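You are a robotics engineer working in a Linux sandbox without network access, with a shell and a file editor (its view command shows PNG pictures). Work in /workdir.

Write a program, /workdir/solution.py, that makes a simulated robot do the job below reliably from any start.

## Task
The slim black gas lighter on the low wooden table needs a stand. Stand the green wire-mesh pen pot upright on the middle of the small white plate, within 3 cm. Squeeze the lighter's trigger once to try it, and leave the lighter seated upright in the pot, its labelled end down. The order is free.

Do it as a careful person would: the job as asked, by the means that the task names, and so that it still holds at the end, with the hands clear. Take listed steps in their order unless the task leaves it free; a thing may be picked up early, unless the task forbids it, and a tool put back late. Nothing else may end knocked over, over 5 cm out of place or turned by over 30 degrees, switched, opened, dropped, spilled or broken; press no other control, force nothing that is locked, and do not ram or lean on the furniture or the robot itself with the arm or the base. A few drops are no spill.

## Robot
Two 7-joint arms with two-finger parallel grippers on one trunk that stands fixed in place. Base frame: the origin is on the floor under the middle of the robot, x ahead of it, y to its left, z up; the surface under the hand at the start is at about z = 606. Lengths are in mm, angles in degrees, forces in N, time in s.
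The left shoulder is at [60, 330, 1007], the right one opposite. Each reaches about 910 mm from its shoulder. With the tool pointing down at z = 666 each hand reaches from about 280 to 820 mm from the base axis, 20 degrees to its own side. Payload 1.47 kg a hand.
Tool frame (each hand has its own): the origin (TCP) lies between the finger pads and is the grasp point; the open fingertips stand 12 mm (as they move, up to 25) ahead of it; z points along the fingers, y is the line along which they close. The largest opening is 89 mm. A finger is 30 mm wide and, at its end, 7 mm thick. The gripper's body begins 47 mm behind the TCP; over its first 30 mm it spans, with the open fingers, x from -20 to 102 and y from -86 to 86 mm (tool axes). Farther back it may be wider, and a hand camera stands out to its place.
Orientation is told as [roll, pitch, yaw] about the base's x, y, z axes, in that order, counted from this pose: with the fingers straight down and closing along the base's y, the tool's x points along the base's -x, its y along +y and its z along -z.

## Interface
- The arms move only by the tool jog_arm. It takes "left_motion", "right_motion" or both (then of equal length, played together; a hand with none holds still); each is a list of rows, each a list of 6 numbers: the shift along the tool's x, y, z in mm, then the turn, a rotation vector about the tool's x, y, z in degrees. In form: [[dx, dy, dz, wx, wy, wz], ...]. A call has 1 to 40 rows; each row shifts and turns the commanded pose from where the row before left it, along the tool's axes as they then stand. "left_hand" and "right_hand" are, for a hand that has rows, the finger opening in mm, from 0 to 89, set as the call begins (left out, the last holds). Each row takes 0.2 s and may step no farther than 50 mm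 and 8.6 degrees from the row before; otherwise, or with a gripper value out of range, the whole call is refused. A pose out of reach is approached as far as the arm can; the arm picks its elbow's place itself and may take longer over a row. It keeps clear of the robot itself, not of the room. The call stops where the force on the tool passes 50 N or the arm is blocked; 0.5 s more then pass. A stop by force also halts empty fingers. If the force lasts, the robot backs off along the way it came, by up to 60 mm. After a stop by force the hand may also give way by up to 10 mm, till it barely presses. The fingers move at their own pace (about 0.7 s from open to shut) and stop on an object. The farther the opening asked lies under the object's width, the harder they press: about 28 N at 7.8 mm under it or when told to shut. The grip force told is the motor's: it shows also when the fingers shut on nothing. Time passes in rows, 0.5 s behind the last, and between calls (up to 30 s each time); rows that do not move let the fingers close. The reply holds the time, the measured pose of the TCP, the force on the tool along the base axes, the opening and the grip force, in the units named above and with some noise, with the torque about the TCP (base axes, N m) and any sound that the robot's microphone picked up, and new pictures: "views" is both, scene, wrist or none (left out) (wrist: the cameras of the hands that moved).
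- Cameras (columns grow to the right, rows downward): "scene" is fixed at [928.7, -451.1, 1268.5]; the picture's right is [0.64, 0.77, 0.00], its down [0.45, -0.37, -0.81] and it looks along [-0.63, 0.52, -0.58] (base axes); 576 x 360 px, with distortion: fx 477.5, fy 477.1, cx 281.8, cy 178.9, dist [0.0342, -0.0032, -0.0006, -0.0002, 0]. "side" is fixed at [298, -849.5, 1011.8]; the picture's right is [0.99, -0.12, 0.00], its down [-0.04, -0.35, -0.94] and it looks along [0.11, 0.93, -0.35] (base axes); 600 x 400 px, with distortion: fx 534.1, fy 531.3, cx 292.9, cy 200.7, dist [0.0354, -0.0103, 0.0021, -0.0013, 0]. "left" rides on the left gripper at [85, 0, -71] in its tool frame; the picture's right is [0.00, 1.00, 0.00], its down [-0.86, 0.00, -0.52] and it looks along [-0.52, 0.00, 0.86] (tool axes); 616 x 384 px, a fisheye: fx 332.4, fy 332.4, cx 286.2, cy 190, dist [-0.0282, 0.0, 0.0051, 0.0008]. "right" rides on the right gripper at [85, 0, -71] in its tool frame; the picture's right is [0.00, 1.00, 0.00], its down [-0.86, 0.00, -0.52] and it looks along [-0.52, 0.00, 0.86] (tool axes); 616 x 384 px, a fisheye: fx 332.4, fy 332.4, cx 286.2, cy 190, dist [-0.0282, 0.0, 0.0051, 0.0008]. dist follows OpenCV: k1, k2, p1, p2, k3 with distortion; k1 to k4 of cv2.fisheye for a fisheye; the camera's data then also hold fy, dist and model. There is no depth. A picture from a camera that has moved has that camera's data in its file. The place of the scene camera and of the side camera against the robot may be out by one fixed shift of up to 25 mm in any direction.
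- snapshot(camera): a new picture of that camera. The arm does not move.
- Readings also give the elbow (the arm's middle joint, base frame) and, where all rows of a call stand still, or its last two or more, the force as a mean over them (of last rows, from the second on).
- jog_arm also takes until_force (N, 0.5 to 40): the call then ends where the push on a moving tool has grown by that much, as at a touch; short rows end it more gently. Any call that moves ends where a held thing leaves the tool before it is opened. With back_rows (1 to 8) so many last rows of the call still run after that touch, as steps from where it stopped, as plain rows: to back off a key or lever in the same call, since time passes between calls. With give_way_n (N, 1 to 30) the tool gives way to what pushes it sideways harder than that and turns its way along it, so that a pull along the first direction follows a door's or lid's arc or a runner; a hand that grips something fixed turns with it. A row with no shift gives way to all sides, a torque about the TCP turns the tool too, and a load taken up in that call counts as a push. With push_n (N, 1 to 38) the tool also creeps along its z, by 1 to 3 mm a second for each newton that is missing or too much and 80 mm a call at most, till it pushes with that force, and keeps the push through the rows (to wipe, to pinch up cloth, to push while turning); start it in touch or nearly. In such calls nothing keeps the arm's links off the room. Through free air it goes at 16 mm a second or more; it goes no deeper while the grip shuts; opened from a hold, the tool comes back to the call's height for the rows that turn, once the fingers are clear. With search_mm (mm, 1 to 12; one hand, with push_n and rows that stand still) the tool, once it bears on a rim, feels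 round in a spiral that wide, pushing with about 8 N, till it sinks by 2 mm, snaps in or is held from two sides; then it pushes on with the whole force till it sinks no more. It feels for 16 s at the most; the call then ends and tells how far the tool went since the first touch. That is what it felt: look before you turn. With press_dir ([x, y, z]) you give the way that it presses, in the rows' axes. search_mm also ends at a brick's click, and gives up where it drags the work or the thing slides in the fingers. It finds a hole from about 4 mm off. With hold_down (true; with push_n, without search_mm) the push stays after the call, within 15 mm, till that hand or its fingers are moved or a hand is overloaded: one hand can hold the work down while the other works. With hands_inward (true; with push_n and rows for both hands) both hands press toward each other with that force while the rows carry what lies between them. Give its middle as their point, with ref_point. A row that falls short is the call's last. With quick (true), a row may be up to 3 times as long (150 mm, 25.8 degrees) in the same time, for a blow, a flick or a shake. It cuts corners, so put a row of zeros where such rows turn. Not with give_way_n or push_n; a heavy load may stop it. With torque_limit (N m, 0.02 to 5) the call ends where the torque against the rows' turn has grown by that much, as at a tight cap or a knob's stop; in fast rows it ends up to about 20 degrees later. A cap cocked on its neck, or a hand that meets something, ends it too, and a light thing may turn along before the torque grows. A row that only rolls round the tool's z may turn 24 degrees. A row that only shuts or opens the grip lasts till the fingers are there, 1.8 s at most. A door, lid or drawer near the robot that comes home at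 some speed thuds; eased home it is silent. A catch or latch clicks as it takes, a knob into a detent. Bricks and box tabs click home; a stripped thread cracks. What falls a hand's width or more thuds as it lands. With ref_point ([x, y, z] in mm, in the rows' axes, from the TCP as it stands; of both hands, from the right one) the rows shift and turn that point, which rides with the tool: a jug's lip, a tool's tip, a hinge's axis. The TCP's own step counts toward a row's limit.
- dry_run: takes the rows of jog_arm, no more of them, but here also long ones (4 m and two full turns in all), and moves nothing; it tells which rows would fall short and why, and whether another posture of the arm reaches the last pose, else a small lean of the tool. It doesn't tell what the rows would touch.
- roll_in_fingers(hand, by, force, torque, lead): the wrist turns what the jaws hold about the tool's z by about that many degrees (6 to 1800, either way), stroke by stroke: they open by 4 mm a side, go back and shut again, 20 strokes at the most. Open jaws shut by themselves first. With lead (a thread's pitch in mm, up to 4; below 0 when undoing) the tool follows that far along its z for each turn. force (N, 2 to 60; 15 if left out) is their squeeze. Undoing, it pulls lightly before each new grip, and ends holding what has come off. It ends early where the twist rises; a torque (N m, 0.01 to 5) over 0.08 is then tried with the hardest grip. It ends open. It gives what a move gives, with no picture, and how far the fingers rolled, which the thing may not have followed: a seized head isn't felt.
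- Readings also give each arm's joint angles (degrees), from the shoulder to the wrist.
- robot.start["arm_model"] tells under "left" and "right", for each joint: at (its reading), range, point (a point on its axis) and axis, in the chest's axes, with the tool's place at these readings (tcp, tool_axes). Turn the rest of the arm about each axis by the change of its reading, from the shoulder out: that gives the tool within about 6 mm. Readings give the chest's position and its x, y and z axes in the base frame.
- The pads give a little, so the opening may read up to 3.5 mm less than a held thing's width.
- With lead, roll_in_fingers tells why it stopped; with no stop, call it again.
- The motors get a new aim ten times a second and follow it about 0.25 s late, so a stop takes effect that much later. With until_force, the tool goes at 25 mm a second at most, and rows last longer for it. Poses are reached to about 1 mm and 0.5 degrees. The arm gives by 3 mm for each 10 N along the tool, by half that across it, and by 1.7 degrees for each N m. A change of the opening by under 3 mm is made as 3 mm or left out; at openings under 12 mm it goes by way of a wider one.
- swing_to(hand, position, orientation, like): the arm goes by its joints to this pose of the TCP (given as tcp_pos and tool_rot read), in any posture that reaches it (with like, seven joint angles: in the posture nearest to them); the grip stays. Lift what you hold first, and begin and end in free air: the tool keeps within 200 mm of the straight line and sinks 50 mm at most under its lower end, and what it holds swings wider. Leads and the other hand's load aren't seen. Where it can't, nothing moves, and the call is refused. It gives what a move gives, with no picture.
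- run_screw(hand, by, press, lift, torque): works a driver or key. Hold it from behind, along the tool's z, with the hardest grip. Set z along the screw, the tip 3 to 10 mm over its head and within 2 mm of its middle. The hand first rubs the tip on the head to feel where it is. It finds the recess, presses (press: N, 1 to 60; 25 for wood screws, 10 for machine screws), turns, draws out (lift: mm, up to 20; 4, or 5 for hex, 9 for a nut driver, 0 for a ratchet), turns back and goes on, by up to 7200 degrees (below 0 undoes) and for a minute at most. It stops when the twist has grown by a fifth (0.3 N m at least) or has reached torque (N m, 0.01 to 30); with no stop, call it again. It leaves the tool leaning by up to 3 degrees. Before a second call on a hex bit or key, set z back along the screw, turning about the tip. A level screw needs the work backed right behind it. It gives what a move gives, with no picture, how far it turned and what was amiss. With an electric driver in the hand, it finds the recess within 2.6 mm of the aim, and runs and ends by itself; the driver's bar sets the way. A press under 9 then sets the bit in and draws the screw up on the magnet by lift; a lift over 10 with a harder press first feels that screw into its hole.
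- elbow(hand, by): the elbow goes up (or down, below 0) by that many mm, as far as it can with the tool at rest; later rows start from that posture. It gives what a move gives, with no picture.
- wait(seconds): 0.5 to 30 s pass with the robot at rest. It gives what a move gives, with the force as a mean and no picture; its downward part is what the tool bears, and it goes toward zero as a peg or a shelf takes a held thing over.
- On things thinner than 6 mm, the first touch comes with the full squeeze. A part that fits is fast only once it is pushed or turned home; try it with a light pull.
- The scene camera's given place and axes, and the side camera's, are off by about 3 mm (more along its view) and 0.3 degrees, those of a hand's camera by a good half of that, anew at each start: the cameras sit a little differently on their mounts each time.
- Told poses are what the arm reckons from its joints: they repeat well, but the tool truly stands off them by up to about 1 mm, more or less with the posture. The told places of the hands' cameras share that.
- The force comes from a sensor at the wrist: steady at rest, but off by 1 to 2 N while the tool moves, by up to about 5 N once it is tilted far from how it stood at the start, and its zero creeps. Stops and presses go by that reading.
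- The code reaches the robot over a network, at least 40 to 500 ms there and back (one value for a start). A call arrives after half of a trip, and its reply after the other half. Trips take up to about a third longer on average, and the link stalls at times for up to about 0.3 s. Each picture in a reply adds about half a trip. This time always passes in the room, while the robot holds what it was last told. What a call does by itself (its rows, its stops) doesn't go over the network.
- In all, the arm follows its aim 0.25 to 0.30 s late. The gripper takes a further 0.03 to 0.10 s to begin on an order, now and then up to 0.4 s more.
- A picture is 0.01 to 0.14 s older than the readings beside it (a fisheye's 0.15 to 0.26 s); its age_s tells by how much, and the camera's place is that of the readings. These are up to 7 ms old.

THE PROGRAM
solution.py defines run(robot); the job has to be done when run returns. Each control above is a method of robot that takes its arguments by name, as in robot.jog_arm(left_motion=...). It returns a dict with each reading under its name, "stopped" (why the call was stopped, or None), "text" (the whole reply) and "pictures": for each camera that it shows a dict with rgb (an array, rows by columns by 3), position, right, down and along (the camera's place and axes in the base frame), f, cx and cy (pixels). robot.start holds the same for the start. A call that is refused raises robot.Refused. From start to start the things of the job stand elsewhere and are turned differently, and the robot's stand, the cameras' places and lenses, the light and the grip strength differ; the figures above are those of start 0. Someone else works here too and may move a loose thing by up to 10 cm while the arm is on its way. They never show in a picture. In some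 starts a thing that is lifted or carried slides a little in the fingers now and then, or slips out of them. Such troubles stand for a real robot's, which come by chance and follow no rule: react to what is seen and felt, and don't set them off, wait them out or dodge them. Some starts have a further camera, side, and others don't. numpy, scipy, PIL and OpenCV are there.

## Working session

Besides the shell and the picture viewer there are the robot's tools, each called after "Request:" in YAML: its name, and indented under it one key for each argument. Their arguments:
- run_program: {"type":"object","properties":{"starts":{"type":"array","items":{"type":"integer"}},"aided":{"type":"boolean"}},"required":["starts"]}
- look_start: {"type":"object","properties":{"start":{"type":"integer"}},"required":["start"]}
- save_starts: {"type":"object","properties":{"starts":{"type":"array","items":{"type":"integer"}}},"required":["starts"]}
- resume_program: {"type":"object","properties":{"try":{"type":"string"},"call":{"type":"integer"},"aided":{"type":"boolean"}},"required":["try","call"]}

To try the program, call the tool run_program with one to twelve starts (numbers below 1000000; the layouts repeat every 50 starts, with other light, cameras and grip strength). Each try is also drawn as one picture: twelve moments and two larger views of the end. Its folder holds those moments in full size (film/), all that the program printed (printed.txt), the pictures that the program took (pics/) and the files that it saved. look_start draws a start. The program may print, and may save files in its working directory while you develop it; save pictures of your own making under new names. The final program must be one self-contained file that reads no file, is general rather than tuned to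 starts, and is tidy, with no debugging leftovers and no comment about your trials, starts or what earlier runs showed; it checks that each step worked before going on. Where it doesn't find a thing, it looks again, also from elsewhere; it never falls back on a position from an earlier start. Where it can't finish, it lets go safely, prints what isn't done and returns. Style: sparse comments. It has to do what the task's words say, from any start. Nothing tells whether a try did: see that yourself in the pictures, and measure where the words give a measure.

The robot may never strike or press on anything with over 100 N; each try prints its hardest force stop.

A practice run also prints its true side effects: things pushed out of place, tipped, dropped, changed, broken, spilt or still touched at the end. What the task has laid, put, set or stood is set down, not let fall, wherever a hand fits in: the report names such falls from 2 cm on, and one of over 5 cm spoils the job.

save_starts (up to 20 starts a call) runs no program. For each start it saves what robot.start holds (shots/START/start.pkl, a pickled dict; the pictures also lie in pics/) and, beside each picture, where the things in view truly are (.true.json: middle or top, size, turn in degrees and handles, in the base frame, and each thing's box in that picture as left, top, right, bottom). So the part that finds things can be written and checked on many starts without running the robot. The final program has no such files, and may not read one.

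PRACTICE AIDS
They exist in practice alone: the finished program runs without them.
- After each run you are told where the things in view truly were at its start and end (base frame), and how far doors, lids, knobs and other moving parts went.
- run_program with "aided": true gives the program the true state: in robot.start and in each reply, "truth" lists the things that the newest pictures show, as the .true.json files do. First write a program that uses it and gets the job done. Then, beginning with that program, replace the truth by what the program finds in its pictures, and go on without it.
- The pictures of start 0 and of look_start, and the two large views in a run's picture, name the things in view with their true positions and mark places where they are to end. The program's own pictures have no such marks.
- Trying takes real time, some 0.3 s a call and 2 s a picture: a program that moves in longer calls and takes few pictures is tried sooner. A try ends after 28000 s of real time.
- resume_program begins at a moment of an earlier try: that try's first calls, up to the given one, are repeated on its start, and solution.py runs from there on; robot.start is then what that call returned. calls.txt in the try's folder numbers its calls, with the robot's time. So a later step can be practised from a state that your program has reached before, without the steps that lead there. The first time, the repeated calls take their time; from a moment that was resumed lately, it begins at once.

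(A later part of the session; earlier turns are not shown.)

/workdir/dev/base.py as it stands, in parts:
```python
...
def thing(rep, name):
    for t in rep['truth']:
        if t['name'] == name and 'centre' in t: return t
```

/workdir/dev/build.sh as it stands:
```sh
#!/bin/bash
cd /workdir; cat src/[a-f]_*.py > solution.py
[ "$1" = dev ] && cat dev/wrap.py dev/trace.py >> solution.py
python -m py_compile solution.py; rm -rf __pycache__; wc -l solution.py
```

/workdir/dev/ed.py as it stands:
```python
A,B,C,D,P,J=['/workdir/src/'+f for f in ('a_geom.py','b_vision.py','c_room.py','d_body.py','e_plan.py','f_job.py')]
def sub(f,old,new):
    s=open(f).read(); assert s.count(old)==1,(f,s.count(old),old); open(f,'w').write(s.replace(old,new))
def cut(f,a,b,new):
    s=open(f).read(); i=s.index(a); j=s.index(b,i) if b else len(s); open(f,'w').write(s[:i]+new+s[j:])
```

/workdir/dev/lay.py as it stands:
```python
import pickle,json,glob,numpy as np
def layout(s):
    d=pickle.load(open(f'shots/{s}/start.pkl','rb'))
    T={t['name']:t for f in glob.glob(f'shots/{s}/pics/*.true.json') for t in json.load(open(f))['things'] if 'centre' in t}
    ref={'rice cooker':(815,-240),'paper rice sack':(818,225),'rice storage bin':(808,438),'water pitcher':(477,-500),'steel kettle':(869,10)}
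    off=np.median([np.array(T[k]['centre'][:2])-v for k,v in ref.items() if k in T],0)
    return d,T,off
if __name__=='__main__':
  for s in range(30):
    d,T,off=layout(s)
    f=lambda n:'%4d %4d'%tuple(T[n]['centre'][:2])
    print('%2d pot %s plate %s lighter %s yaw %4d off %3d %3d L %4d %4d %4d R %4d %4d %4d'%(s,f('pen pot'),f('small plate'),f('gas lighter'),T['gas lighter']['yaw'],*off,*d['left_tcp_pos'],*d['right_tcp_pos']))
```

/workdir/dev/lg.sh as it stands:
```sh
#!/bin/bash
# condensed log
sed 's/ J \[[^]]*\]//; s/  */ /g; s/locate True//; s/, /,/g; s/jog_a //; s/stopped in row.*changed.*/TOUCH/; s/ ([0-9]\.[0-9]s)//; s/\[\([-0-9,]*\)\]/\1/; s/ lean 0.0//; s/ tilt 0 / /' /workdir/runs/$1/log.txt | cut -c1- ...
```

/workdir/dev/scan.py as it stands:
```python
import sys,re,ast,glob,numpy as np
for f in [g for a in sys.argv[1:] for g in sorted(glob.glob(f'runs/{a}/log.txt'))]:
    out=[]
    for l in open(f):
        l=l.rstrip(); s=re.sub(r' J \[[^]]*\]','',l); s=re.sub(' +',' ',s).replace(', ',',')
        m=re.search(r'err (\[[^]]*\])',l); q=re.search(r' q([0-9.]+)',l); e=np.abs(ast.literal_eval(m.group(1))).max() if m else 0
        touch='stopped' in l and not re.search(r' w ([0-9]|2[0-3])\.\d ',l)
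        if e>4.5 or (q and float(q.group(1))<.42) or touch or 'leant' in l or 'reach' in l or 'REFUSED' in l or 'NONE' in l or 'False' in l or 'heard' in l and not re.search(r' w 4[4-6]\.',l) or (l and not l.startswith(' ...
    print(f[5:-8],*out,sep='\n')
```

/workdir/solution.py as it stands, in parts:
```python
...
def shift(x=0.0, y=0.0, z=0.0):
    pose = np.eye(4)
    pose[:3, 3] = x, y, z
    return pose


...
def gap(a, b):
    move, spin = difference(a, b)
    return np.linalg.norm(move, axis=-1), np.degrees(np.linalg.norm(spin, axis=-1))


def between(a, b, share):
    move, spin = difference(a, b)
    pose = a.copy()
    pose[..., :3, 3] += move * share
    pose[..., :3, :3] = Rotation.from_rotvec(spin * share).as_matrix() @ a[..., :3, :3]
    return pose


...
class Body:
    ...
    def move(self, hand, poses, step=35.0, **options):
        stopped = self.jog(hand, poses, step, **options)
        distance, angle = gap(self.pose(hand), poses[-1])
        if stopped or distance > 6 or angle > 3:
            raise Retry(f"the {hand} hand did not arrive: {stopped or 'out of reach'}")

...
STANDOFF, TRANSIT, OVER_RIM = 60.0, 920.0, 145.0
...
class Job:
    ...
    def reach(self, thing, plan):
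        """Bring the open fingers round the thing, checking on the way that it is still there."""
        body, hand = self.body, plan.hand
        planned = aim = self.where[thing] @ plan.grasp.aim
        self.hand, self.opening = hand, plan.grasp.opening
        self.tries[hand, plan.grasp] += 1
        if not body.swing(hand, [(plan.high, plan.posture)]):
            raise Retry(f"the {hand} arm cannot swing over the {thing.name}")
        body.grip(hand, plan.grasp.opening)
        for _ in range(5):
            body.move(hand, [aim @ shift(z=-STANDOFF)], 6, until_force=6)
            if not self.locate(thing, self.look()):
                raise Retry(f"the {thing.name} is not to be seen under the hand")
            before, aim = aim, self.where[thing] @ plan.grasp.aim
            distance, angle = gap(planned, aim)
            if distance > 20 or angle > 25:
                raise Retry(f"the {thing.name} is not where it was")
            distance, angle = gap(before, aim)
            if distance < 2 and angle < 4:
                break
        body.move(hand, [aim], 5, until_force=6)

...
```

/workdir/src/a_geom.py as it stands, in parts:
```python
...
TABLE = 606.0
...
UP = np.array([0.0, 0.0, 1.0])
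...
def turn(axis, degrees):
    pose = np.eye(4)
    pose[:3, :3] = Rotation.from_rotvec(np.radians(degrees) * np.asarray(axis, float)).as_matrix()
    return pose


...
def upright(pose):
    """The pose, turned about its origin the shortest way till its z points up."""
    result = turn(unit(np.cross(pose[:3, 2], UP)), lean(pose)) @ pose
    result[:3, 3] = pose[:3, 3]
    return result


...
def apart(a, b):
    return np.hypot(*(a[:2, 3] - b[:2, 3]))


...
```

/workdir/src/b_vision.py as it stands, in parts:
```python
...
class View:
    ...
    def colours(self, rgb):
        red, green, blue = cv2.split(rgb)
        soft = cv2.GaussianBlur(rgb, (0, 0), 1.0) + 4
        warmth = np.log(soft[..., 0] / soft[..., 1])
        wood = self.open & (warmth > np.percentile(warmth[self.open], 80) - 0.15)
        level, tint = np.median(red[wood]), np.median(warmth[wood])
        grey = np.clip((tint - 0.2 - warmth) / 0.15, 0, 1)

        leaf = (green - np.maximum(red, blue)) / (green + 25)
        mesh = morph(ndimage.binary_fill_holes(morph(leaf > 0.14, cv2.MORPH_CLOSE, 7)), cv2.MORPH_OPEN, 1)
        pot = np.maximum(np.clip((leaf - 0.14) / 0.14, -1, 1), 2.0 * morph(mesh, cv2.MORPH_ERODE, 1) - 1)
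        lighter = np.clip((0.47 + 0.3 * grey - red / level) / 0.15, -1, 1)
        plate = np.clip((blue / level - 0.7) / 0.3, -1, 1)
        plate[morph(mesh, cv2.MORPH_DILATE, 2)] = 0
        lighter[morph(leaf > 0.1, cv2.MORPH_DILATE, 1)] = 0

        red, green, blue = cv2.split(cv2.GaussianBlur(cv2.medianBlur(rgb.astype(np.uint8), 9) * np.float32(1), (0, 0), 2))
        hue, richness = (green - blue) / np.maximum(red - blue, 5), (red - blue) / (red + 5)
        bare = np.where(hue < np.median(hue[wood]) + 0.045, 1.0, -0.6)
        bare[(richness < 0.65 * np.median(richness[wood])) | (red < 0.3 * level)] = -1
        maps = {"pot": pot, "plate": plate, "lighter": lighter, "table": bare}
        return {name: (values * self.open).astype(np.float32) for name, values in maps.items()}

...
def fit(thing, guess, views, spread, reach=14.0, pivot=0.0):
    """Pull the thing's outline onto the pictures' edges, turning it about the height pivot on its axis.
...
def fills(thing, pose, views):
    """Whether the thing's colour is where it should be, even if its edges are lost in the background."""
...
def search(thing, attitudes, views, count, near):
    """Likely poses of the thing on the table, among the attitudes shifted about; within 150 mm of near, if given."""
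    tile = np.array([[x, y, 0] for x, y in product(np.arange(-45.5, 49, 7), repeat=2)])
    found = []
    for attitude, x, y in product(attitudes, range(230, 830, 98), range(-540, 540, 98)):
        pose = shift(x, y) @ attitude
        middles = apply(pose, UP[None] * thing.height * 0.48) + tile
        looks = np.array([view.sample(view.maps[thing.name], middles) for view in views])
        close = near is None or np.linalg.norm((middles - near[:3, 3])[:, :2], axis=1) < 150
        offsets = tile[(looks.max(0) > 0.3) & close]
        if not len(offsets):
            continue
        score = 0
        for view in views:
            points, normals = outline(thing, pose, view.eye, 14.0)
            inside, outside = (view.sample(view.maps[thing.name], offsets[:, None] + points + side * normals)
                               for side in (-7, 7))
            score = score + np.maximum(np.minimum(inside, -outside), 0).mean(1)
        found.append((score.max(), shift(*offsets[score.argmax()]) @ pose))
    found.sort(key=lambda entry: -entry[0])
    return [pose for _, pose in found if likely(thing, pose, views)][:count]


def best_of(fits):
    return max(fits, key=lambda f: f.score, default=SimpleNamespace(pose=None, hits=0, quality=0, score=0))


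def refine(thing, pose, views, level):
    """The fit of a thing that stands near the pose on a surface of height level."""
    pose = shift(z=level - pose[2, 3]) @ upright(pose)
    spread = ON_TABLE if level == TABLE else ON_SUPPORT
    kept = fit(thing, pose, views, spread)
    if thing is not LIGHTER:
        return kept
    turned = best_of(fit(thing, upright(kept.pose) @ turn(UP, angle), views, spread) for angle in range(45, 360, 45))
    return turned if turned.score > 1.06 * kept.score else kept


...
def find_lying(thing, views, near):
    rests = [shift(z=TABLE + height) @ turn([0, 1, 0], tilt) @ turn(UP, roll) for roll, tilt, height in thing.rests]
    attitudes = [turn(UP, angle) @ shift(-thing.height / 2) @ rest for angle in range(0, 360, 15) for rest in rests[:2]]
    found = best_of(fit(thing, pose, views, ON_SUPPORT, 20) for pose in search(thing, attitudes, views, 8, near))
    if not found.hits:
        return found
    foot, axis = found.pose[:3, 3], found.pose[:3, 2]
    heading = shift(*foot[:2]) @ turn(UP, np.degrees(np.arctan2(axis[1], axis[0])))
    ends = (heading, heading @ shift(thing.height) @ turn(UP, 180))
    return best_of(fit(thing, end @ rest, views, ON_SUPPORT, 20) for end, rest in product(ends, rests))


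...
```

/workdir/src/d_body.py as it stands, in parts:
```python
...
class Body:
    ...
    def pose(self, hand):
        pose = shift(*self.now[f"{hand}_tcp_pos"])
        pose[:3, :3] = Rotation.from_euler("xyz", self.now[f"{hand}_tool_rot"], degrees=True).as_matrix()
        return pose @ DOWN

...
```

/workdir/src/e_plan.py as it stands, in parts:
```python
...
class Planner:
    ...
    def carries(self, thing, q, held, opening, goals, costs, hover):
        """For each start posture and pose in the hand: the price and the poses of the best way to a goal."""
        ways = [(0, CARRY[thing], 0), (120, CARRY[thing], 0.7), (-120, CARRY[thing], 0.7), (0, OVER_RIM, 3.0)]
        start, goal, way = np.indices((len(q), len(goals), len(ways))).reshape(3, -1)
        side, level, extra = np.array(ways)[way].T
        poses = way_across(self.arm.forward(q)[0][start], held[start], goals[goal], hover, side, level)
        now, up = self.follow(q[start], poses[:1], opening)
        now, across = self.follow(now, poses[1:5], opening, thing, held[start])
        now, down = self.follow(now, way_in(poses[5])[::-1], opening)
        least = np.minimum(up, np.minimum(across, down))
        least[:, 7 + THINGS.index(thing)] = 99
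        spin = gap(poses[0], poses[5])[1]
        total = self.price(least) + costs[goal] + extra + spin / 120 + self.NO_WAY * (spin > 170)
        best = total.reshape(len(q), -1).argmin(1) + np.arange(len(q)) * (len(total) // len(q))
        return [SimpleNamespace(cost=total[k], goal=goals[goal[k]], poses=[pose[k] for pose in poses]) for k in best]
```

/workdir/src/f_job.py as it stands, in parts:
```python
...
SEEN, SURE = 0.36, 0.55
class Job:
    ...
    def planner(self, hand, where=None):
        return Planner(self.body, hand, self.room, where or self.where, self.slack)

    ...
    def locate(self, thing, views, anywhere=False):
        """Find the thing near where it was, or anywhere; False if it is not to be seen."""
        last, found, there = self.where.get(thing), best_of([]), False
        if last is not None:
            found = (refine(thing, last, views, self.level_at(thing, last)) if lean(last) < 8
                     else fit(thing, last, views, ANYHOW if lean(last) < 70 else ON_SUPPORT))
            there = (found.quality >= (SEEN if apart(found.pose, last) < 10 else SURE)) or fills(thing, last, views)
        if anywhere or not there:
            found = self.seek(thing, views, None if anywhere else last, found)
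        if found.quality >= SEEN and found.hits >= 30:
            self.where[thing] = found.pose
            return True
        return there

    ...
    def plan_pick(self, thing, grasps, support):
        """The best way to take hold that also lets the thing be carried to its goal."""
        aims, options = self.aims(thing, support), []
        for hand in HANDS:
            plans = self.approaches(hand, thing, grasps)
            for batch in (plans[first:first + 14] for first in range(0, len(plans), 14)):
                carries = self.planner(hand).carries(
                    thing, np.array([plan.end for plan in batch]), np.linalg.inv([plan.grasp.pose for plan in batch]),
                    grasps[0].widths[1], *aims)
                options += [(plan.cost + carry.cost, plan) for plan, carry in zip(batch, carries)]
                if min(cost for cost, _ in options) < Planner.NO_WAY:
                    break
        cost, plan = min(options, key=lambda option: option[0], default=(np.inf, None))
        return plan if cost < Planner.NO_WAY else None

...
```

```bash
cd /workdir && python - <<'E'
exec(open('dev/ed.py').read())
sub(J,"""        for _ in range(5):
            body.move(hand, [aim @ shift(z=-STANDOFF)], 6, until_force=6)""","""        for trust in (1, 0.5, 0.5, 0.5, 0.5):
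            body.move(hand, [aim @ shift(z=-STANDOFF)], 6, until_force=6)""")
sub(J,"""            before, aim = aim, self.where[thing] @ plan.grasp.aim
            distance, angle = gap(planned, aim)
""","""            seen = self.where[thing] @ plan.grasp.aim
            distance, angle = gap(planned, seen)
""")
sub(J,"""            distance, angle = gap(before, aim)
            if distance < 2 and angle < 4:
""","""            distance, angle = gap(aim, seen)
            aim = between(aim, seen, trust)
            if distance < 2 and angle < 4:
""")
E
dev/build.sh; awk 'length>115{print FILENAME": "FNR": "length}' src/*.py; python -m pyflakes solution.py 2>&1 | head; python - <<'E'
import ast,re,collections
s=open('/workdir/solution.py').read()
t=ast.parse(s)
names=collections.Counter(re.findall(r'[A-Za-z_]\w*',s))
for n in ast.walk(t):
    if isinstance(n,(ast.FunctionDef,ast.ClassDef)) and names[n.name]<2: print('unused',n.name)
    if isinstance(n,ast.Name) and isinstance(n.ctx,ast.Store) and names[n.id]<2: print('unused var',n.id,n.lineno)
    if isinstance(n,ast.alias) and names[(n.asname or n.name)]<2: print('unused import',n.name)
for f in ast.walk(t):
    if isinstance(f,ast.FunctionDef):
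        st={n.id for n in ast.walk(f) if isinstance(n,ast.Name) and isinstance(n.ctx,ast.Store)}|{a.arg for a in f.args.args}
        ld={n.id for n in ast.walk(f) if isinstance(n,ast.Name) and isinstance(n.ctx,ast.Load)}
        if st-ld-{'_','self'}: print(f.name,st-ld-{'_','self'})
E
grep -n '#' solution.py | grep -v -- '-----'
```

```text
1246 solution.py
src/b_vision.py: 47: 122
src/b_vision.py: 203: 117
src/b_vision.py: 236: 117
src/b_vision.py: 248: 116
src/b_vision.py: 249: 120
src/e_plan.py: 197: 117
src/f_job.py: 50: 116
src/f_job.py: 179: 118
python3.13: No module named pyflakes
unused run
123:# The lighter's trigger faces its -y.
369:# How far a guess may be off: in mm along, and in degrees about, the base axes.
522:            # Next to the robot there is floor instead of table; only the walls go on there.
529:        # Shiny sides mirror the table, so such things show only higher up.
531:        # What has nearly the table's colour has vague edges: go by the steepest looks, and keep wide of it.
534:        # Small islands are mostly glare, so they are shunned but bar no way.
622:# Heights of the foot over the table. Even from the fingertips the pot hangs clear of the plate,
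623:# and the lighter reaches the table before it can fall over.
698:    # Margins to: low clutter, tall clutter, table, own stand, other arm, joint limits, the aim, each thing.
818:# Places for a hand to look from: x, y toward its own side, tilt.
833:    # ---- looking
932:    # ---- the state of the job
952:    # ---- moving things
```

```bash
cd /workdir && python - <<'E'
exec(open('dev/ed.py').read())
sub(B,"""        red, green, blue = cv2.split(cv2.GaussianBlur(cv2.medianBlur(rgb.astype(np.uint8), 9) * np.float32(1), (0, 0), 2))
""","""        plain = cv2.medianBlur(rgb.astype(np.uint8), 9).astype(np.float32)
        red, green, blue = cv2.split(cv2.GaussianBlur(plain, (0, 0), 2))
""")
sub(B,'''"""Likely poses of the thing on the table, among the attitudes shifted about; within 150 mm of near, if given."""''','''"""Likely poses of the thing, among the attitudes shifted over the table; close to near, if that is given."""''')
sub(B,"""    turned = best_of(fit(thing, upright(kept.pose) @ turn(UP, angle), views, spread) for angle in range(45, 360, 45))
""","""    guesses = [upright(kept.pose) @ turn(UP, angle) for angle in range(45, 360, 45)]
    turned = best_of(fit(thing, guess, views, spread) for guess in guesses)
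""")
sub(B,"""    rests = [shift(z=TABLE + height) @ turn([0, 1, 0], tilt) @ turn(UP, roll) for roll, tilt, height in thing.rests]
    attitudes = [turn(UP, angle) @ shift(-thing.height / 2) @ rest for angle in range(0, 360, 15) for rest in rests[:2]]
""","""    rests = [shift(z=TABLE + height) @ turn([0, 1, 0], tilt) @ turn(UP, roll)
             for roll, tilt, height in thing.rests]
    attitudes = [turn(UP, angle) @ shift(-thing.height / 2) @ rest
                 for angle, rest in product(range(0, 360, 15), rests[:2])]
""")
sub(P,"""        return [SimpleNamespace(cost=total[k], goal=goals[goal[k]], poses=[pose[k] for pose in poses]) for k in best]""","""        return [SimpleNamespace(cost=total[k], goal=goals[goal[k]], poses=[pose[k] for pose in poses])
                for k in best]""")
sub(J,"""            there = (found.quality >= (SEEN if apart(found.pose, last) < 10 else SURE)) or fills(thing, last, views)
""","""            enough = SEEN if apart(found.pose, last) < 10 else SURE
            there = found.quality >= enough or fills(thing, last, views)
""")
sub(J,"""                carries = self.planner(hand).carries(
                    thing, np.array([plan.end for plan in batch]), np.linalg.inv([plan.grasp.pose for plan in batch]),
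                    grasps[0].widths[1], *aims)
""","""                ends = np.array([plan.end for plan in batch])
                held = np.linalg.inv([plan.grasp.pose for plan in batch])
                carries = self.planner(hand).carries(thing, ends, held, grasps[0].widths[1], *aims)
""")
E
dev/build.sh dev; awk 'length>115{print FILENAME": "FNR": "length}' src/*.py; time python dev/fake.py 50 51 2>&1 | tail
```

```text
1316 solution.py
50 pR15/4 lL30/9 lR52/3 | err 0 1 clicks 1 t129 cpu16 jm9  bin 13@0/b4 beaker 8@0/b17 wall 9@0/b22 OK 
51 pR15/8 lL15/4 lL52/3 | err 0 0 clicks 1 t113 cpu15 jm18  OK 
real	0m32.225s
user	0m31.887s
sys	0m0.146s
```

Request:
run_program:
  starts: [30,31,32,33,34]
  aided: true

```text
start 30: the program ran to its end; ended at 176 s after 90 calls; force stops 0; side effects: none; picture: runs/018_start30/film.png
truly, at the start (base frame, mm): pen pot middle [334.0, -188.0, 655.0], turned 117.0 degrees; small plate middle [445.0, 98.0, 616.0], turned -123.0 degrees; gas lighter middle [688.0, 7.0, 714.0], turned 16.0 degrees; gas lighter trigger middle [695.0, -18.0, 731.0], slid to -0.0 (shut 0.0, open 2.0); pen pot top [334.0, -188.0, 610.0], turned 117.0 degrees; rice cooker menu key middle [663.0, -240.0, 756.0], slid to -0.0 (shut 0.0, open 2.0); rice cooker cook key middle [704.0, -301.0, 768.0], slid to -0.0 (shut 0.0, open 2.0); rice cooker stop key middle [704.0, -179.0, 768.0], slid to -0.0 (shut 0.0, open 2.0); water pitcher lid middle [450.0, -500.0, 832.0], turned to -0.0 degrees (shut 0.0, open 100.0); rice cooker lid release button middle [784.0, -240.0, 790.0], slid to -0.0 (shut 0.0, open 2.0); water pitcher middle [477.0, -500.0, 719.0], turned 0.0 degrees; rice cooker middle [815.0, -240.0, 693.0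], turned -90.0 degrees; large measuring beaker middle [672.0, 440.0, 1108.0], turned 0.0 degrees; rice cooker lid middle [863.0, -240.0, 766.0], turned to 1.1 degrees (shut 0.0, open 85.0); paper rice sack middle [818.0, 225.0, 815.0], turned -12.0 degrees; rice bin lid middle [808.0, 438.0, 999.0], turned 0.0 degrees
truly, at the end (base frame, mm): pen pot middle [445.0, 97.0, 664.0], turned 120.0 degrees; small plate middle [445.0, 97.0, 616.0], turned -123.0 degrees; gas lighter middle [445.0, 97.0, 726.0], turned 31.0 degrees; gas lighter trigger middle [459.0, 74.0, 743.0], slid to -0.0 (shut 0.0, open 2.0); pen pot top [444.0, 98.0, 619.0], turned 120.0 degrees; water pitcher lid middle [450.0, -500.0, 832.0], turned to -0.0 degrees (shut 0.0, open 100.0); large measuring beaker middle [672.0, 440.0, 1108.0], turned 0.0 degrees; water pitcher middle [477.0, -500.0, 719.0], turned 0.0 degrees; rice cooker menu key middle [663.0, -240.0, 756.0], slid to -0.0 (shut 0.0, open 2.0); brown rice bag middle [715.0, 438.0, 719.0], turned 0.0 degrees; rice bin lid middle [808.0, 438.0, 999.0], turned 0.0 degrees; rice cooker cook key middle [704.0, -301.0, 768.0], slid to -0.0 (shut 0.0, open 2.0)
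truly, parts that move: gas lighter trigger slides from 0 (shut) to 2 (open) mm: -0 at the start, -0 to 1.8 on the way, -0 at the end; rice cooker menu key slides from 0 (shut) to 2 (open) mm: -0 at the start, -0 to -0 on the way, -0 at the end; rice cooker cook key slides from 0 (shut) to 2 (open) mm: -0 at the start, -0 to -0 on the way, -0 at the end; rice cooker stop key slides from 0 (shut) to 2 (open) mm: -0 at the start, -0 to -0 on the way, -0 at the end; water pitcher lid turns from 0 (shut) to 100 (open) degrees: -0 at the start, -0 to -0 on the way, -0 at the end; rice cooker lid release button slides from 0 (shut) to 2 (open) mm: -0 at the start, -0 to -0 on the way, -0 at the end; rice cooker lid turns from 0 (shut) to 85 (open) degrees: 1.1 at the start, 1.1 to 1.1 on the way, 1.1 at the end
The job is done.
cpu 17 s, 91 calls

start 31: the program ran to its end; ended at 148 s after 75 calls; force stops 0; side effects: none; picture: runs/018_start31/film.png
truly, at the start (base frame, mm): pen pot middle [370.0, -104.0, 655.0], turned 37.0 degrees; small plate middle [576.0, -71.0, 616.0], turned 150.0 degrees; gas lighter middle [683.0, 99.0, 714.0], turned -27.0 degrees; gas lighter trigger middle [671.0, 76.0, 731.0], slid to -0.0 (shut 0.0, open 2.0); pen pot top [370.0, -104.0, 610.0], turned 37.0 degrees; large measuring beaker middle [722.0, 440.0, 1108.0], turned 0.0 degrees; water pitcher lid middle [500.0, -500.0, 832.0], turned to -0.0 degrees (shut 0.0, open 100.0); paper rice sack middle [868.0, 225.0, 815.0], turned -12.0 degrees; brown rice bag middle [765.0, 438.0, 719.0], turned 0.0 degrees; rice cooker menu key middle [713.0, -240.0, 756.0], slid to -0.0 (shut 0.0, open 2.0); water pitcher middle [527.0, -500.0, 719.0], turned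 0.0 degrees; rice bin lid middle [858.0, 438.0, 999.0], turned 0.0 degrees; rice storage bin middle [858.0, 438.0, 798.0], turned 0.0 degrees; kettle lid middle [900.0, 15.0, 797.0], turned 0.0 degrees; rice cooker stop key middle [754.0, -179.0, 768.0], slid to -0.0 (shut 0.0, open 2.0); rice cooker cook key middle [754.0, -301.0, 768.0], slid to -0.0 (shut 0.0, open 2.0)
truly, at the end (base frame, mm): pen pot middle [576.0, -71.0, 664.0], turned 33.0 degrees; small plate middle [576.0, -71.0, 616.0], turned 150.0 degrees; gas lighter middle [578.0, -68.0, 726.0], turned -30.0 degrees; gas lighter trigger middle [565.0, -90.0, 744.0], slid to -0.0 (shut 0.0, open 2.0); pen pot top [576.0, -71.0, 619.0], turned 33.0 degrees; water pitcher lid middle [500.0, -500.0, 832.0], turned to -0.0 degrees (shut 0.0, open 100.0); water pitcher middle [527.0, -500.0, 719.0], turned 0.0 degrees; large measuring beaker middle [722.0, 440.0, 1108.0], turned 0.0 degrees; rice cooker menu key middle [713.0, -240.0, 756.0], slid to -0.0 (shut 0.0, open 2.0); rice cooker cook key middle [754.0, -301.0, 768.0], slid to -0.0 (shut 0.0, open 2.0); rice cooker stop key middle [754.0, -179.0, 768.0], slid to -0.0 (shut 0.0, open 2.0)
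truly, parts that move: gas lighter trigger slides from 0 (shut) to 2 (open) mm: -0 at the start, -0 to 1.8 on the way, -0 at the end; water pitcher lid turns from 0 (shut) to 100 (open) degrees: -0 at the start, -0 to -0 on the way, -0 at the end; rice cooker menu key slides from 0 (shut) to 2 (open) mm: -0 at the start, -0 to -0 on the way, -0 at the end; rice cooker stop key slides from 0 (shut) to 2 (open) mm: -0 at the start, -0 to -0 on the way, -0 at the end; rice cooker cook key slides from 0 (shut) to 2 (open) mm: -0 at the start, -0 to -0 on the way, -0 at the end; rice cooker lid release button slides from 0 (shut) to 2 (open) mm: -0 at the start, -0 to -0 on the way, -0 at the end; rice cooker lid turns from 0 (shut) to 85 (open) degrees: 1.1 at the start, 1.1 to 1.1 on the way, 1.1 at the end
The job is done.
cpu 15 s, 76 calls

start 32: the program ran to its end; ended at 221 s after 113 calls; force stops 0; side effects: none; picture: runs/018_start32/film.png
truly, at the start (base frame, mm): pen pot middle [307.0, -282.0, 655.0], turned -90.0 degrees; small plate middle [394.0, -138.0, 616.0], turned -144.0 degrees; gas lighter middle [510.0, 147.0, 714.0], turned -122.0 degrees; gas lighter trigger middle [488.0, 160.0, 731.0], slid to -0.0 (shut 0.0, open 2.0); pen pot top [307.0, -282.0, 610.0], turned -90.0 degrees; water pitcher lid middle [450.0, -500.0, 832.0], turned to -0.0 degrees (shut 0.0, open 100.0); water pitcher middle [477.0, -500.0, 719.0], turned 0.0 degrees; rice cooker menu key middle [663.0, -240.0, 756.0], slid to -0.0 (shut 0.0, open 2.0); rice cooker cook key middle [704.0, -301.0, 768.0], slid to -0.0 (shut 0.0, open 2.0); rice cooker stop key middle [704.0, -179.0, 768.0], slid to -0.0 (shut 0.0, open 2.0); paper rice sack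 middle [818.0, 225.0, 815.0], turned -12.0 degrees; large measuring beaker middle [672.0, 440.0, 1108.0], turned 0.0 degrees; kettle lid middle [850.0, 15.0, 797.0], turned 0.0 degrees; rice cooker lid release button middle [784.0, -240.0, 790.0], slid to -0.0 (shut 0.0, open 2.0); rice bin lid middle [808.0, 438.0, 999.0], turned 0.0 degrees; brown rice bag middle [715.0, 438.0, 719.0], turned 0.0 degrees
truly, at the end (base frame, mm): pen pot middle [394.0, -137.0, 664.0], turned -98.0 degrees; small plate middle [394.0, -137.0, 616.0], turned -143.0 degrees; gas lighter middle [395.0, -139.0, 726.0], turned -120.0 degrees; gas lighter trigger middle [373.0, -127.0, 744.0], slid to -0.0 (shut 0.0, open 2.0); pen pot top [394.0, -136.0, 619.0], turned -98.0 degrees; water pitcher lid middle [450.0, -500.0, 832.0], turned to -0.0 degrees (shut 0.0, open 100.0); large measuring beaker middle [672.0, 440.0, 1108.0], turned 0.0 degrees; water pitcher middle [477.0, -500.0, 719.0], turned 0.0 degrees; rice cooker menu key middle [663.0, -240.0, 756.0], slid to -0.0 (shut 0.0, open 2.0); brown rice bag middle [715.0, 438.0, 719.0], turned 0.0 degrees; rice bin lid middle [808.0, 438.0, 999.0], turned 0.0 degrees; rice cooker cook key middle [704.0, -301.0, 768.0], slid to -0.0 (shut 0.0, open 2.0)
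truly, parts that move: gas lighter trigger slides from 0 (shut) to 2 (open) mm: -0 at the start, -0 to 1.8 on the way, -0 at the end; water pitcher lid turns from 0 (shut) to 100 (open) degrees: -0 at the start, -0 to -0 on the way, -0 at the end; rice cooker menu key slides from 0 (shut) to 2 (open) mm: -0 at the start, -0 to -0 on the way, -0 at the end; rice cooker cook key slides from 0 (shut) to 2 (open) mm: -0 at the start, -0 to -0 on the way, -0 at the end; rice cooker stop key slides from 0 (shut) to 2 (open) mm: -0 at the start, -0 to -0 on the way, -0 at the end; rice cooker lid release button slides from 0 (shut) to 2 (open) mm: -0 at the start, -0 to -0 on the way, -0 at the end; rice cooker lid turns from 0 (shut) to 85 (open) degrees: 1.1 at the start, 1.1 to 1.1 on the way, 1.1 at the end
The job is done.
cpu 44 s, 114 calls

start 33: the program ran to its end; ended at 212 s after 107 calls; force stops 0; side effects: none; picture: runs/018_start33/film.png
truly, at the start (base frame, mm): pen pot middle [354.0, -184.0, 655.0], turned -114.0 degrees; small plate middle [372.0, -23.0, 616.0], turned 117.0 degrees; gas lighter middle [642.0, 313.0, 714.0], turned 172.0 degrees; gas lighter trigger middle [645.0, 338.0, 731.0], slid to -0.0 (shut 0.0, open 2.0); pen pot top [354.0, -184.0, 610.0], turned -114.0 degrees; rice cooker menu key middle [663.0, -190.0, 756.0], slid to -0.0 (shut 0.0, open 2.0); rice cooker stop key middle [704.0, -129.0, 768.0], slid to -0.0 (shut 0.0, open 2.0); rice cooker cook key middle [704.0, -251.0, 768.0], slid to -0.0 (shut 0.0, open 2.0); brown rice bag middle [715.0, 488.0, 719.0], turned 0.0 degrees; paper rice sack middle [818.0, 275.0, 815.0], turned -12.0 degrees; rice cooker lid release button middle [784.0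, -190.0, 790.0], slid to -0.0 (shut 0.0, open 2.0); rice storage bin middle [808.0, 488.0, 798.0], turned 0.0 degrees; rice bin lid middle [808.0, 488.0, 999.0], turned 0.0 degrees; large measuring beaker middle [672.0, 490.0, 1108.0], turned 0.0 degrees; rice cooker middle [815.0, -190.0, 693.0], turned -90.0 degrees; water pitcher lid middle [450.0, -450.0, 832.0], turned to -0.0 degrees (shut 0.0, open 100.0)
truly, at the end (base frame, mm): pen pot middle [372.0, -23.0, 664.0], turned -117.0 degrees; small plate middle [372.0, -23.0, 616.0], turned 117.0 degrees; gas lighter middle [371.0, -22.0, 726.0], turned 59.0 degrees; gas lighter trigger middle [393.0, -35.0, 744.0], slid to -0.0 (shut 0.0, open 2.0); pen pot top [372.0, -23.0, 619.0], turned -117.0 degrees; water pitcher lid middle [450.0, -450.0, 832.0], turned to -0.0 degrees (shut 0.0, open 100.0); water pitcher middle [477.0, -450.0, 719.0], turned 0.0 degrees; rice cooker menu key middle [663.0, -190.0, 756.0], slid to -0.0 (shut 0.0, open 2.0); rice cooker cook key middle [704.0, -251.0, 768.0], slid to -0.0 (shut 0.0, open 2.0); large measuring beaker middle [672.0, 490.0, 1108.0], turned 0.0 degrees; rice cooker stop key middle [704.0, -129.0, 768.0], slid to -0.0 (shut 0.0, open 2.0)
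truly, parts that move: gas lighter trigger slides from 0 (shut) to 2 (open) mm: -0 at the start, -0 to 1.8 on the way, -0 at the end; rice cooker menu key slides from 0 (shut) to 2 (open) mm: -0 at the start, -0 to -0 on the way, -0 at the end; rice cooker stop key slides from 0 (shut) to 2 (open) mm: -0 at the start, -0 to -0 on the way, -0 at the end; rice cooker cook key slides from 0 (shut) to 2 (open) mm: -0 at the start, -0 to -0 on the way, -0 at the end; rice cooker lid release button slides from 0 (shut) to 2 (open) mm: -0 at the start, -0 to -0 on the way, -0 at the end; water pitcher lid turns from 0 (shut) to 100 (open) degrees: -0 at the start, -0 to -0 on the way, -0 at the end; rice cooker lid turns from 0 (shut) to 85 (open) degrees: 1.1 at the start, 1.1 to 1.1 on the way, 1.1 at the end
Looking again: the lighter has slid in the fingers.
The job is done.
cpu 19 s, 108 calls

start 34: the program ran to its end; ended at 173 s after 86 calls; force stops 0; side effects: none; picture: runs/018_start34/film.png
truly, at the start (base frame, mm): pen pot middle [535.0, -149.0, 655.0], turned -42.0 degrees; small plate middle [459.0, 153.0, 616.0], turned -124.0 degrees; gas lighter middle [697.0, 335.0, 714.0], turned 72.0 degrees; gas lighter trigger middle [721.0, 327.0, 731.0], slid to -0.0 (shut 0.0, open 2.0); pen pot top [535.0, -149.0, 610.0], turned -42.0 degrees; rice cooker menu key middle [713.0, -190.0, 756.0], slid to -0.0 (shut 0.0, open 2.0); rice cooker stop key middle [754.0, -129.0, 768.0], slid to -0.0 (shut 0.0, open 2.0); rice cooker cook key middle [754.0, -251.0, 768.0], slid to -0.0 (shut 0.0, open 2.0); rice cooker lid release button middle [834.0, -190.0, 790.0], slid to -0.0 (shut 0.0, open 2.0); brown rice bag middle [765.0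, 488.0, 719.0], turned 0.0 degrees; water pitcher lid middle [500.0, -450.0, 832.0], turned to -0.0 degrees (shut 0.0, open 100.0); rice cooker middle [865.0, -190.0, 693.0], turned -90.0 degrees; paper rice sack middle [868.0, 275.0, 815.0], turned -12.0 degrees; large measuring beaker middle [722.0, 490.0, 1108.0], turned 0.0 degrees; water pitcher middle [527.0, -450.0, 719.0], turned 0.0 degrees; rice cooker lid middle [913.0, -190.0, 766.0], turned to 1.1 degrees (shut 0.0, open 85.0)
truly, at the end (base frame, mm): pen pot middle [459.0, 154.0, 664.0], turned -40.0 degrees; small plate middle [459.0, 154.0, 616.0], turned -125.0 degrees; gas lighter middle [462.0, 151.0, 726.0], turned -151.0 degrees; gas lighter trigger middle [450.0, 173.0, 744.0], slid to -0.0 (shut 0.0, open 2.0); pen pot top [458.0, 154.0, 619.0], turned -40.0 degrees; water pitcher lid middle [500.0, -450.0, 832.0], turned to -0.0 degrees (shut 0.0, open 100.0); water pitcher middle [527.0, -450.0, 719.0], turned 0.0 degrees; large measuring beaker middle [722.0, 490.0, 1108.0], turned 0.0 degrees; rice cooker menu key middle [713.0, -190.0, 756.0], slid to -0.0 (shut 0.0, open 2.0)
truly, parts that move: gas lighter trigger slides from 0 (shut) to 2 (open) mm: -0 at the start, -0 to 1.8 on the way, -0 at the end; rice cooker menu key slides from 0 (shut) to 2 (open) mm: -0 at the start, -0 to -0 on the way, -0 at the end; rice cooker stop key slides from 0 (shut) to 2 (open) mm: -0 at the start, -0 to -0 on the way, -0 at the end; rice cooker cook key slides from 0 (shut) to 2 (open) mm: -0 at the start, -0 to -0 on the way, -0 at the end; rice cooker lid release button slides from 0 (shut) to 2 (open) mm: -0 at the start, -0 to -0 on the way, -0 at the end; water pitcher lid turns from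 0 (shut) to 100 (open) degrees: -0 at the start, -0 to -0 on the way, -0 at the end; rice cooker lid turns from 0 (shut) to 85 (open) degrees: 1.1 at the start, 1.1 to 1.1 on the way, 1.1 at the end
The job is done.
cpu 16 s, 87 calls
```

```bash
cd /workdir && python dev/scan.py '018_*'; dev/lg.sh 018_start32 140 | sed -n 1,200p | grep -v '^ #' | head -70
```

```text
018_start30
018_start31
 locate True pot at [578,-71,663] lean 1.0 | err [1.8,0.1,-1.0] tilt 0 q0.37 h87 n1 (0.0s)
 locate True pot at [578,-70,661] lean 1.3 | err [2.0,0.7,-2.5] tilt 0 q0.40 h94 n1 (0.0s)
 locate True pot at [578,-71,662] lean 1.1 | err [1.5,0.5,-2.4] tilt 0 q0.39 h93 n1 (0.0s)
018_start32
 locate False none best q0.35 n15 (0.5s)
 locate False none best q0.34 n16 (1.0s)
 locate True pot at [309,-279,655] lean 0.0 | err [1.8,2.8,0.1] tilt 0 q0.41 h175 n17 (1.6s)
 locate True pot at [302,-283,655] lean 0.0 | err [-5.0,-1.2,-0.0] tilt 0 q0.61 h93 n1 (0.0s)
 locate True pot at [302,-283,655] lean 0.0 | err [-5.3,-1.4,-0.0] tilt 0 q0.62 h94 n1 (0.0s)
 locate True plate at [389,-137,616] lean 0.0 | err [-4.6,1.0,-0.2] tilt 0 q0.74 h136 n1 (0.0s)
 locate True plate at [389,-138,616] lean 0.0 | err [-4.6,0.4,-0.1] tilt 0 q0.66 h104 n1 (0.0s)
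 locate True pot at [396,-132,661] lean 0.9 | err [1.9,4.6,-2.5] tilt 2 q0.46 h108 n1 (0.0s)
 locate False pot at [397,-137,664] lean 2.0 | err [2.6,-0.3,0.3] tilt 2 best q0.35 n17 (0.6s)
 locate True lighter at [393,-145,728] lean 1.4 | err [-3.0,-5.0,1.8] tilt 2 dyaw -3 q0.55 h77 n8 (0.2s)
 locate True pot at [393,-134,662] lean 2.1 | err [-1.3,3.2,-1.8] tilt 2 q0.41 h86 n18 (0.6s)
 locate True pot at [393,-132,662] lean 1.6 | err [-0.9,4.6,-2.2] tilt 2 q0.45 h290 n18 (1.6s)
 locate False pot at [393,-132,662] lean 1.6 | err [-0.9,4.6,-2.2] tilt 2 best q0.30 n17 (0.6s)
 locate True pot at [392,-132,662] lean 1.8 | err [-1.8,4.6,-1.8] tilt 2 q0.46 h97 n18 (0.5s)
 locate True pot at [393,-132,662] lean 1.5 | err [-1.3,4.8,-2.1] tilt 2 q0.45 h196 n18 (1.0s)
 locate True pot at [393,-132,661] lean 1.3 | err [-1.3,5.0,-2.5] tilt 2 q0.45 h293 n18 (1.6s)
018_start33
 locate True lighter at [639,307,713] lean 0.0 | err [-2.6,-5.8,-0.5] tilt 0 dyaw 12 q0.87 h96 n13 (0.5s)
 locate True lighter at [640,308,713] lean 0.0 | err [-1.6,-5.5,-0.6] tilt 0 dyaw 5 q0.88 h227 n21 (1.5s)
 locate True lighter at [635,311,713] lean 0.0 | err [-7.4,-2.2,-0.5] tilt 0 dyaw -0 q0.79 h123 n8 (0.2s)
 locate True lighter at [641,308,713] lean 0.1 | err [-0.6,-4.8,-0.5] tilt 0 dyaw 1 q0.73 h83 n8 (0.2s)
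 locate True lighter at [642,308,713] lean 0.0 | err [-0.1,-4.7,-0.5] tilt 0 dyaw 1 q0.64 h73 n8 (0.2s)
 see_load True lighter at [466,61,719] lean 6.3 | err [-6.9,0.3,4.4] tilt 4 dyaw -3 best q0.60 n11 slid [21. 6.7] (0.3s)
Looking again: the lighter has slid in the fingers.
 see_load True lighter at [466,61,719] lean 6.2 | err [-7.1,0.3,4.2] tilt 4 dyaw -3 best q0.68 n11 slid [21.1 6.6] (0.3s)
 see_load True lighter at [478,61,721] lean 0.4 | err [-5.5,0.1,4.8] tilt 7 dyaw -3 best q0.67 n11 slid [21.1 6.6] (0.3s)
 locate True lighter at [374,-17,724] lean 3.1 | err [1.9,5.7,-2.1] tilt 0 dyaw -3 q0.67 h119 n8 (0.2s)
 locate True lighter at [374,-17,724] lean 3.0 | err [2.2,6.4,-2.2] tilt 0 dyaw -4 q0.64 h113 n8 (0.2s)
018_start34
  plate at 394,-137,616 | err [-0.4,1.0,0.1] q0.74 h187 n6
 locate False none best q0.35 n15
  lighter at 510,146,714 lean 0.1 | err [-0.3,-1.4,-0.5] dyaw -1 q0.79 h195 n13
  plate at 394,-136,616 lean 0.1 | err [-0.5,1.6,0.1] q0.63 h296 n7
 locate False none best q0.34 n16
  lighter at 510,146,714 lean 0.2 | err [0.5,-1.3,-0.5] dyaw -1 q0.80 h343 n21
  plate at 393,-135,616 lean 0.1 | err [-1.1,2.6,0.2] q0.66 h460 n7
  pot at 309,-279,655 | err [1.8,2.8,0.1] q0.41 h175 n17
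  lighter at 510,146,714 lean 0.1 | err [-0.4,-1.4,-0.5] dyaw -1 q0.77 h428 n21
 plan_pick pot->plate right cost 4.7 tilt 15
  pot at 302,-283,655 | err [-5.0,-1.2,-0.0] q0.61 h93 n1
  pot at 302,-283,655 | err [-5.3,-1.4,-0.0] q0.62 h94 n1
 see_load True pot at 325,-236,704 lean 0.6 | err [-1.7,-2.2,1.8] tilt 1 best q0.54 n11 slid [4.7 0.7]
  plate at 389,-137,616 | err [-4.6,1.0,-0.2] q0.74 h136 n1
 see_load True pot at 388,-135,703 lean 1.0 | err [-2.3,-2.2,1.2] tilt 2 best q0.43 n11 slid [4.9 0.8]
  plate at 389,-138,616 | err [-4.6,0.4,-0.1] q0.66 h104 n1
  plate at 395,-134,616 | err [1.3,2.5,-0.0] q0.60 h108 n1
  pot at 396,-132,661 lean 0.9 | err [1.9,4.6,-2.5] tilt 2 q0.46 h108 n1
  lighter at 509,144,714 | err [-0.8,-2.7,-0.4] dyaw 9 q0.70 h176 n8
 plan_pick lighter->pot left cost 1.4 tilt 0
  lighter at 513,146,714 lean 0.1 | err [2.9,-1.0,-0.4] dyaw -1 q0.81 h194 n8
  lighter at 512,146,714 lean 0.1 | err [2.4,-1.4,-0.4] dyaw -0 q0.82 h196 n8
 see_load True lighter at 441,-24,734 lean 0.6 | err [3.2,-1.5,-0.2] tilt 1 dyaw -2 best q0.81 n11 slid [1. 1.6]
  plate at 396,-137,616 | err [2.4,0.3,0.1] q0.70 h133 n1
  pot at 397,-136,663 lean 0.8 | err [2.8,0.9,-0.7] tilt 2 q0.74 h168 n1
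 see_load True lighter at 396,-134,856 lean 0.1 | err [2.3,-0.9,1.9] dyaw 1 best q0.73 n11 slid [2.3 0.9]
  plate at 396,-137,616 | err [2.1,-0.0,0.1] q0.62 h124 n1
  pot at 397,-137,664 lean 2.0 | err [2.6,-0.3,0.3] tilt 2 q0.68 h144 n1
  plate at 396,-134,616 | err [2.0,2.8,-0.1] q0.52 h100 n1
 locate False pot at 397,-137,664 lean 2.0 | err [2.6,-0.3,0.3] tilt 2 best q0.35 n17
  lighter at 393,-145,728 lean 1.4 | err [-3.0,-5.0,1.8] tilt 2 dyaw -3 q0.55 h77 n8
  plate at 393,-135,616 | err [-0.9,2.5,0.0] q0.62 h112 n7
  pot at 393,-134,662 lean 2.1 | err [-1.3,3.2,-1.8] tilt 2 q0.41 h86 n18
  lighter at 393,-139,723 lean 0.5 | err [-3.3,0.5,-2.6] tilt 2 dyaw -2 q0.53 h80 n86
  plate at 394,-134,616 | err [-0.3,3.2,0.0] q0.52 h191 n7
  pot at 393,-133,662 lean 1.7 | err [-0.9,4.3,-1.9] tilt 2 q0.46 h200 n18
  lighter at 393,-137,723 lean 1.0 | err [-3.4,3.3,-2.8] tilt 2 dyaw -1 q0.59 h180 n21
  plate at 393,-133,616 | err [-1.1,3.7,-0.0] q0.59 h330 n7
  pot at 393,-132,662 lean 1.6 | err [-0.9,4.6,-2.2] tilt 2 q0.45 h290 n18
  lighter at 393,-137,723 lean 0.8 | err [-3.4,3.2,-3.0] tilt 2 dyaw -1 q0.59 h243 n21
  lighter at 397,-136,722 lean 3.1 | err [1.1,3.8,-3.8] tilt 2 dyaw 1 q0.68 h123 n8
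  lighter at 397,-136,722 lean 3.0 | err [1.4,4.5,-4.0] tilt 2 dyaw 1 q0.67 h121 n8
  plate at 395,-133,616 | err [0.8,4.1,-0.0] q0.54 h107 n1
 locate False pot at 393,-132,662 lean 1.6 | err [-0.9,4.6,-2.2] tilt 2 best q0.30 n17
  lighter at 393,-140,725 lean 0.8 | err [-1.6,-0.8,-0.7] tilt 2 dyaw -4 q0.56 h82 n8
  plate at 392,-134,616 | err [-2.2,3.4,0.0] q0.70 h131 n7
  pot at 392,-132,662 lean 1.8 | err [-1.8,4.6,-1.8] tilt 2 q0.46 h97 n18
  lighter at 392,-138,724 lean 0.4 | err [-3.1,1.0,-1.5] tilt 2 dyaw -2 q0.58 h87 n21
  plate at 393,-133,616 | err [-1.2,4.0,0.0] q0.58 h217 n7
  pot at 393,-132,662 lean 1.5 | err [-1.3,4.8,-2.1] tilt 2 q0.45 h196 n18
  lighter at 392,-136,722 lean 0.9 | err [-2.9,3.3,-3.6] tilt 2 dyaw -1 q0.62 h194 n21
  plate at 392,-133,616 | err [-1.6,4.1,-0.0] q0.63 h357 n7
  pot at 393,-132,661 lean 1.3 | err [-1.3,5.0,-2.5] tilt 2 q0.45 h293 n18
  lighter at 392,-136,722 lean 0.6 | err [-2.7,2.8,-3.7] tilt 2 dyaw -1 q0.64 h260 n21
The job is done.
cpu 44 s,114 calls
```

```bash
cd /workdir && cat dev/pv2.py; cat dev/mont.py; grep -n snapshot runs/018_start32/calls.txt | awk '{printf "%s ", $1}' | sed 's/[0-9]*://g'; echo; grep -n snapshot runs/018_start31/calls.txt | awk '{printf "%s ", $1}' | sed 's/[0-9]*://g'
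```

```text
# pv2.py thing run:call ... -> crops round the thing: picture and map
exec(open('dev/tr.py').read().split("if __name__")[0])
ims=[]; cache={}; name=sys.argv[1]
for a in sys.argv[2:]:
    r,c=a.split(':')
    if r not in cache: cache={r:{v.call:v for v in replay_views(pickle.load(open(f'runs/{r}/log.pkl','rb')))}}
    v=cache[r][int(c)]; T={t['name']:t for w in (v,cache[r].get(int(c)+1,v),cache[r].get(int(c)-1,v)) for t in w.truth or [] if 'centre' in t}
    u=v.project(np.array(T[NAMES[name]]['centre'])); h=int(np.clip(135*v.focal[0]/np.linalg.norm(T[NAMES[name]]['centre']-v.eye),60,190))
    crop=lambda im:cv2.resize(cv2.getRectSubPix(im,(2*h,2*h),tuple(map(float,u))),(300,300),interpolation=cv2.INTER_CUBIC)
    ims+=[crop(np.ascontiguousarray(v.rgb[:,:,::-1])),crop(cv2.cvtColor(np.uint8(v.maps[name]*127+128),cv2.COLOR_GRAY2BGR))]
cv2.imwrite('v/a.png',mont(ims,4,1.0))
import cv2,numpy as np,sys
def mont(ims,cols,scale=1.0):
    h=max(i.shape[0] for i in ims); w=max(i.shape[1] for i in ims)
    rows=(len(ims)+cols-1)//cols
    M=np.zeros((rows*h,cols*w,3),np.uint8)
    for k,i in enumerate(ims):
        M[(k//cols)*h:(k//cols)*h+i.shape[0],(k%cols)*w:(k%cols)*w+i.shape[1]]=i
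    return cv2.resize(M,None,fx=scale,fy=scale,interpolation=cv2.INTER_AREA if scale<1 else cv2.INTER_CUBIC)
3 4 7 8 11 12 18 19 21 22 26 27 29 30 40 41 45 46 48 49 53 54 56 57 67 68 71 72 75 76 79 80 86 87 89 90 98 99 102 103 106 107 110 111 
3 4 7 8 11 12 18 19 23 24 26 27 36 37 41 42 46 47 49 50 60 61 65 66 74 75 
```

```bash
cd /workdir && python dev/pv2.py pot 018_start32:3 018_start32:4 018_start32:67 018_start32:68 018_start31:60 018_start31:61
```

```text
(no output)
```

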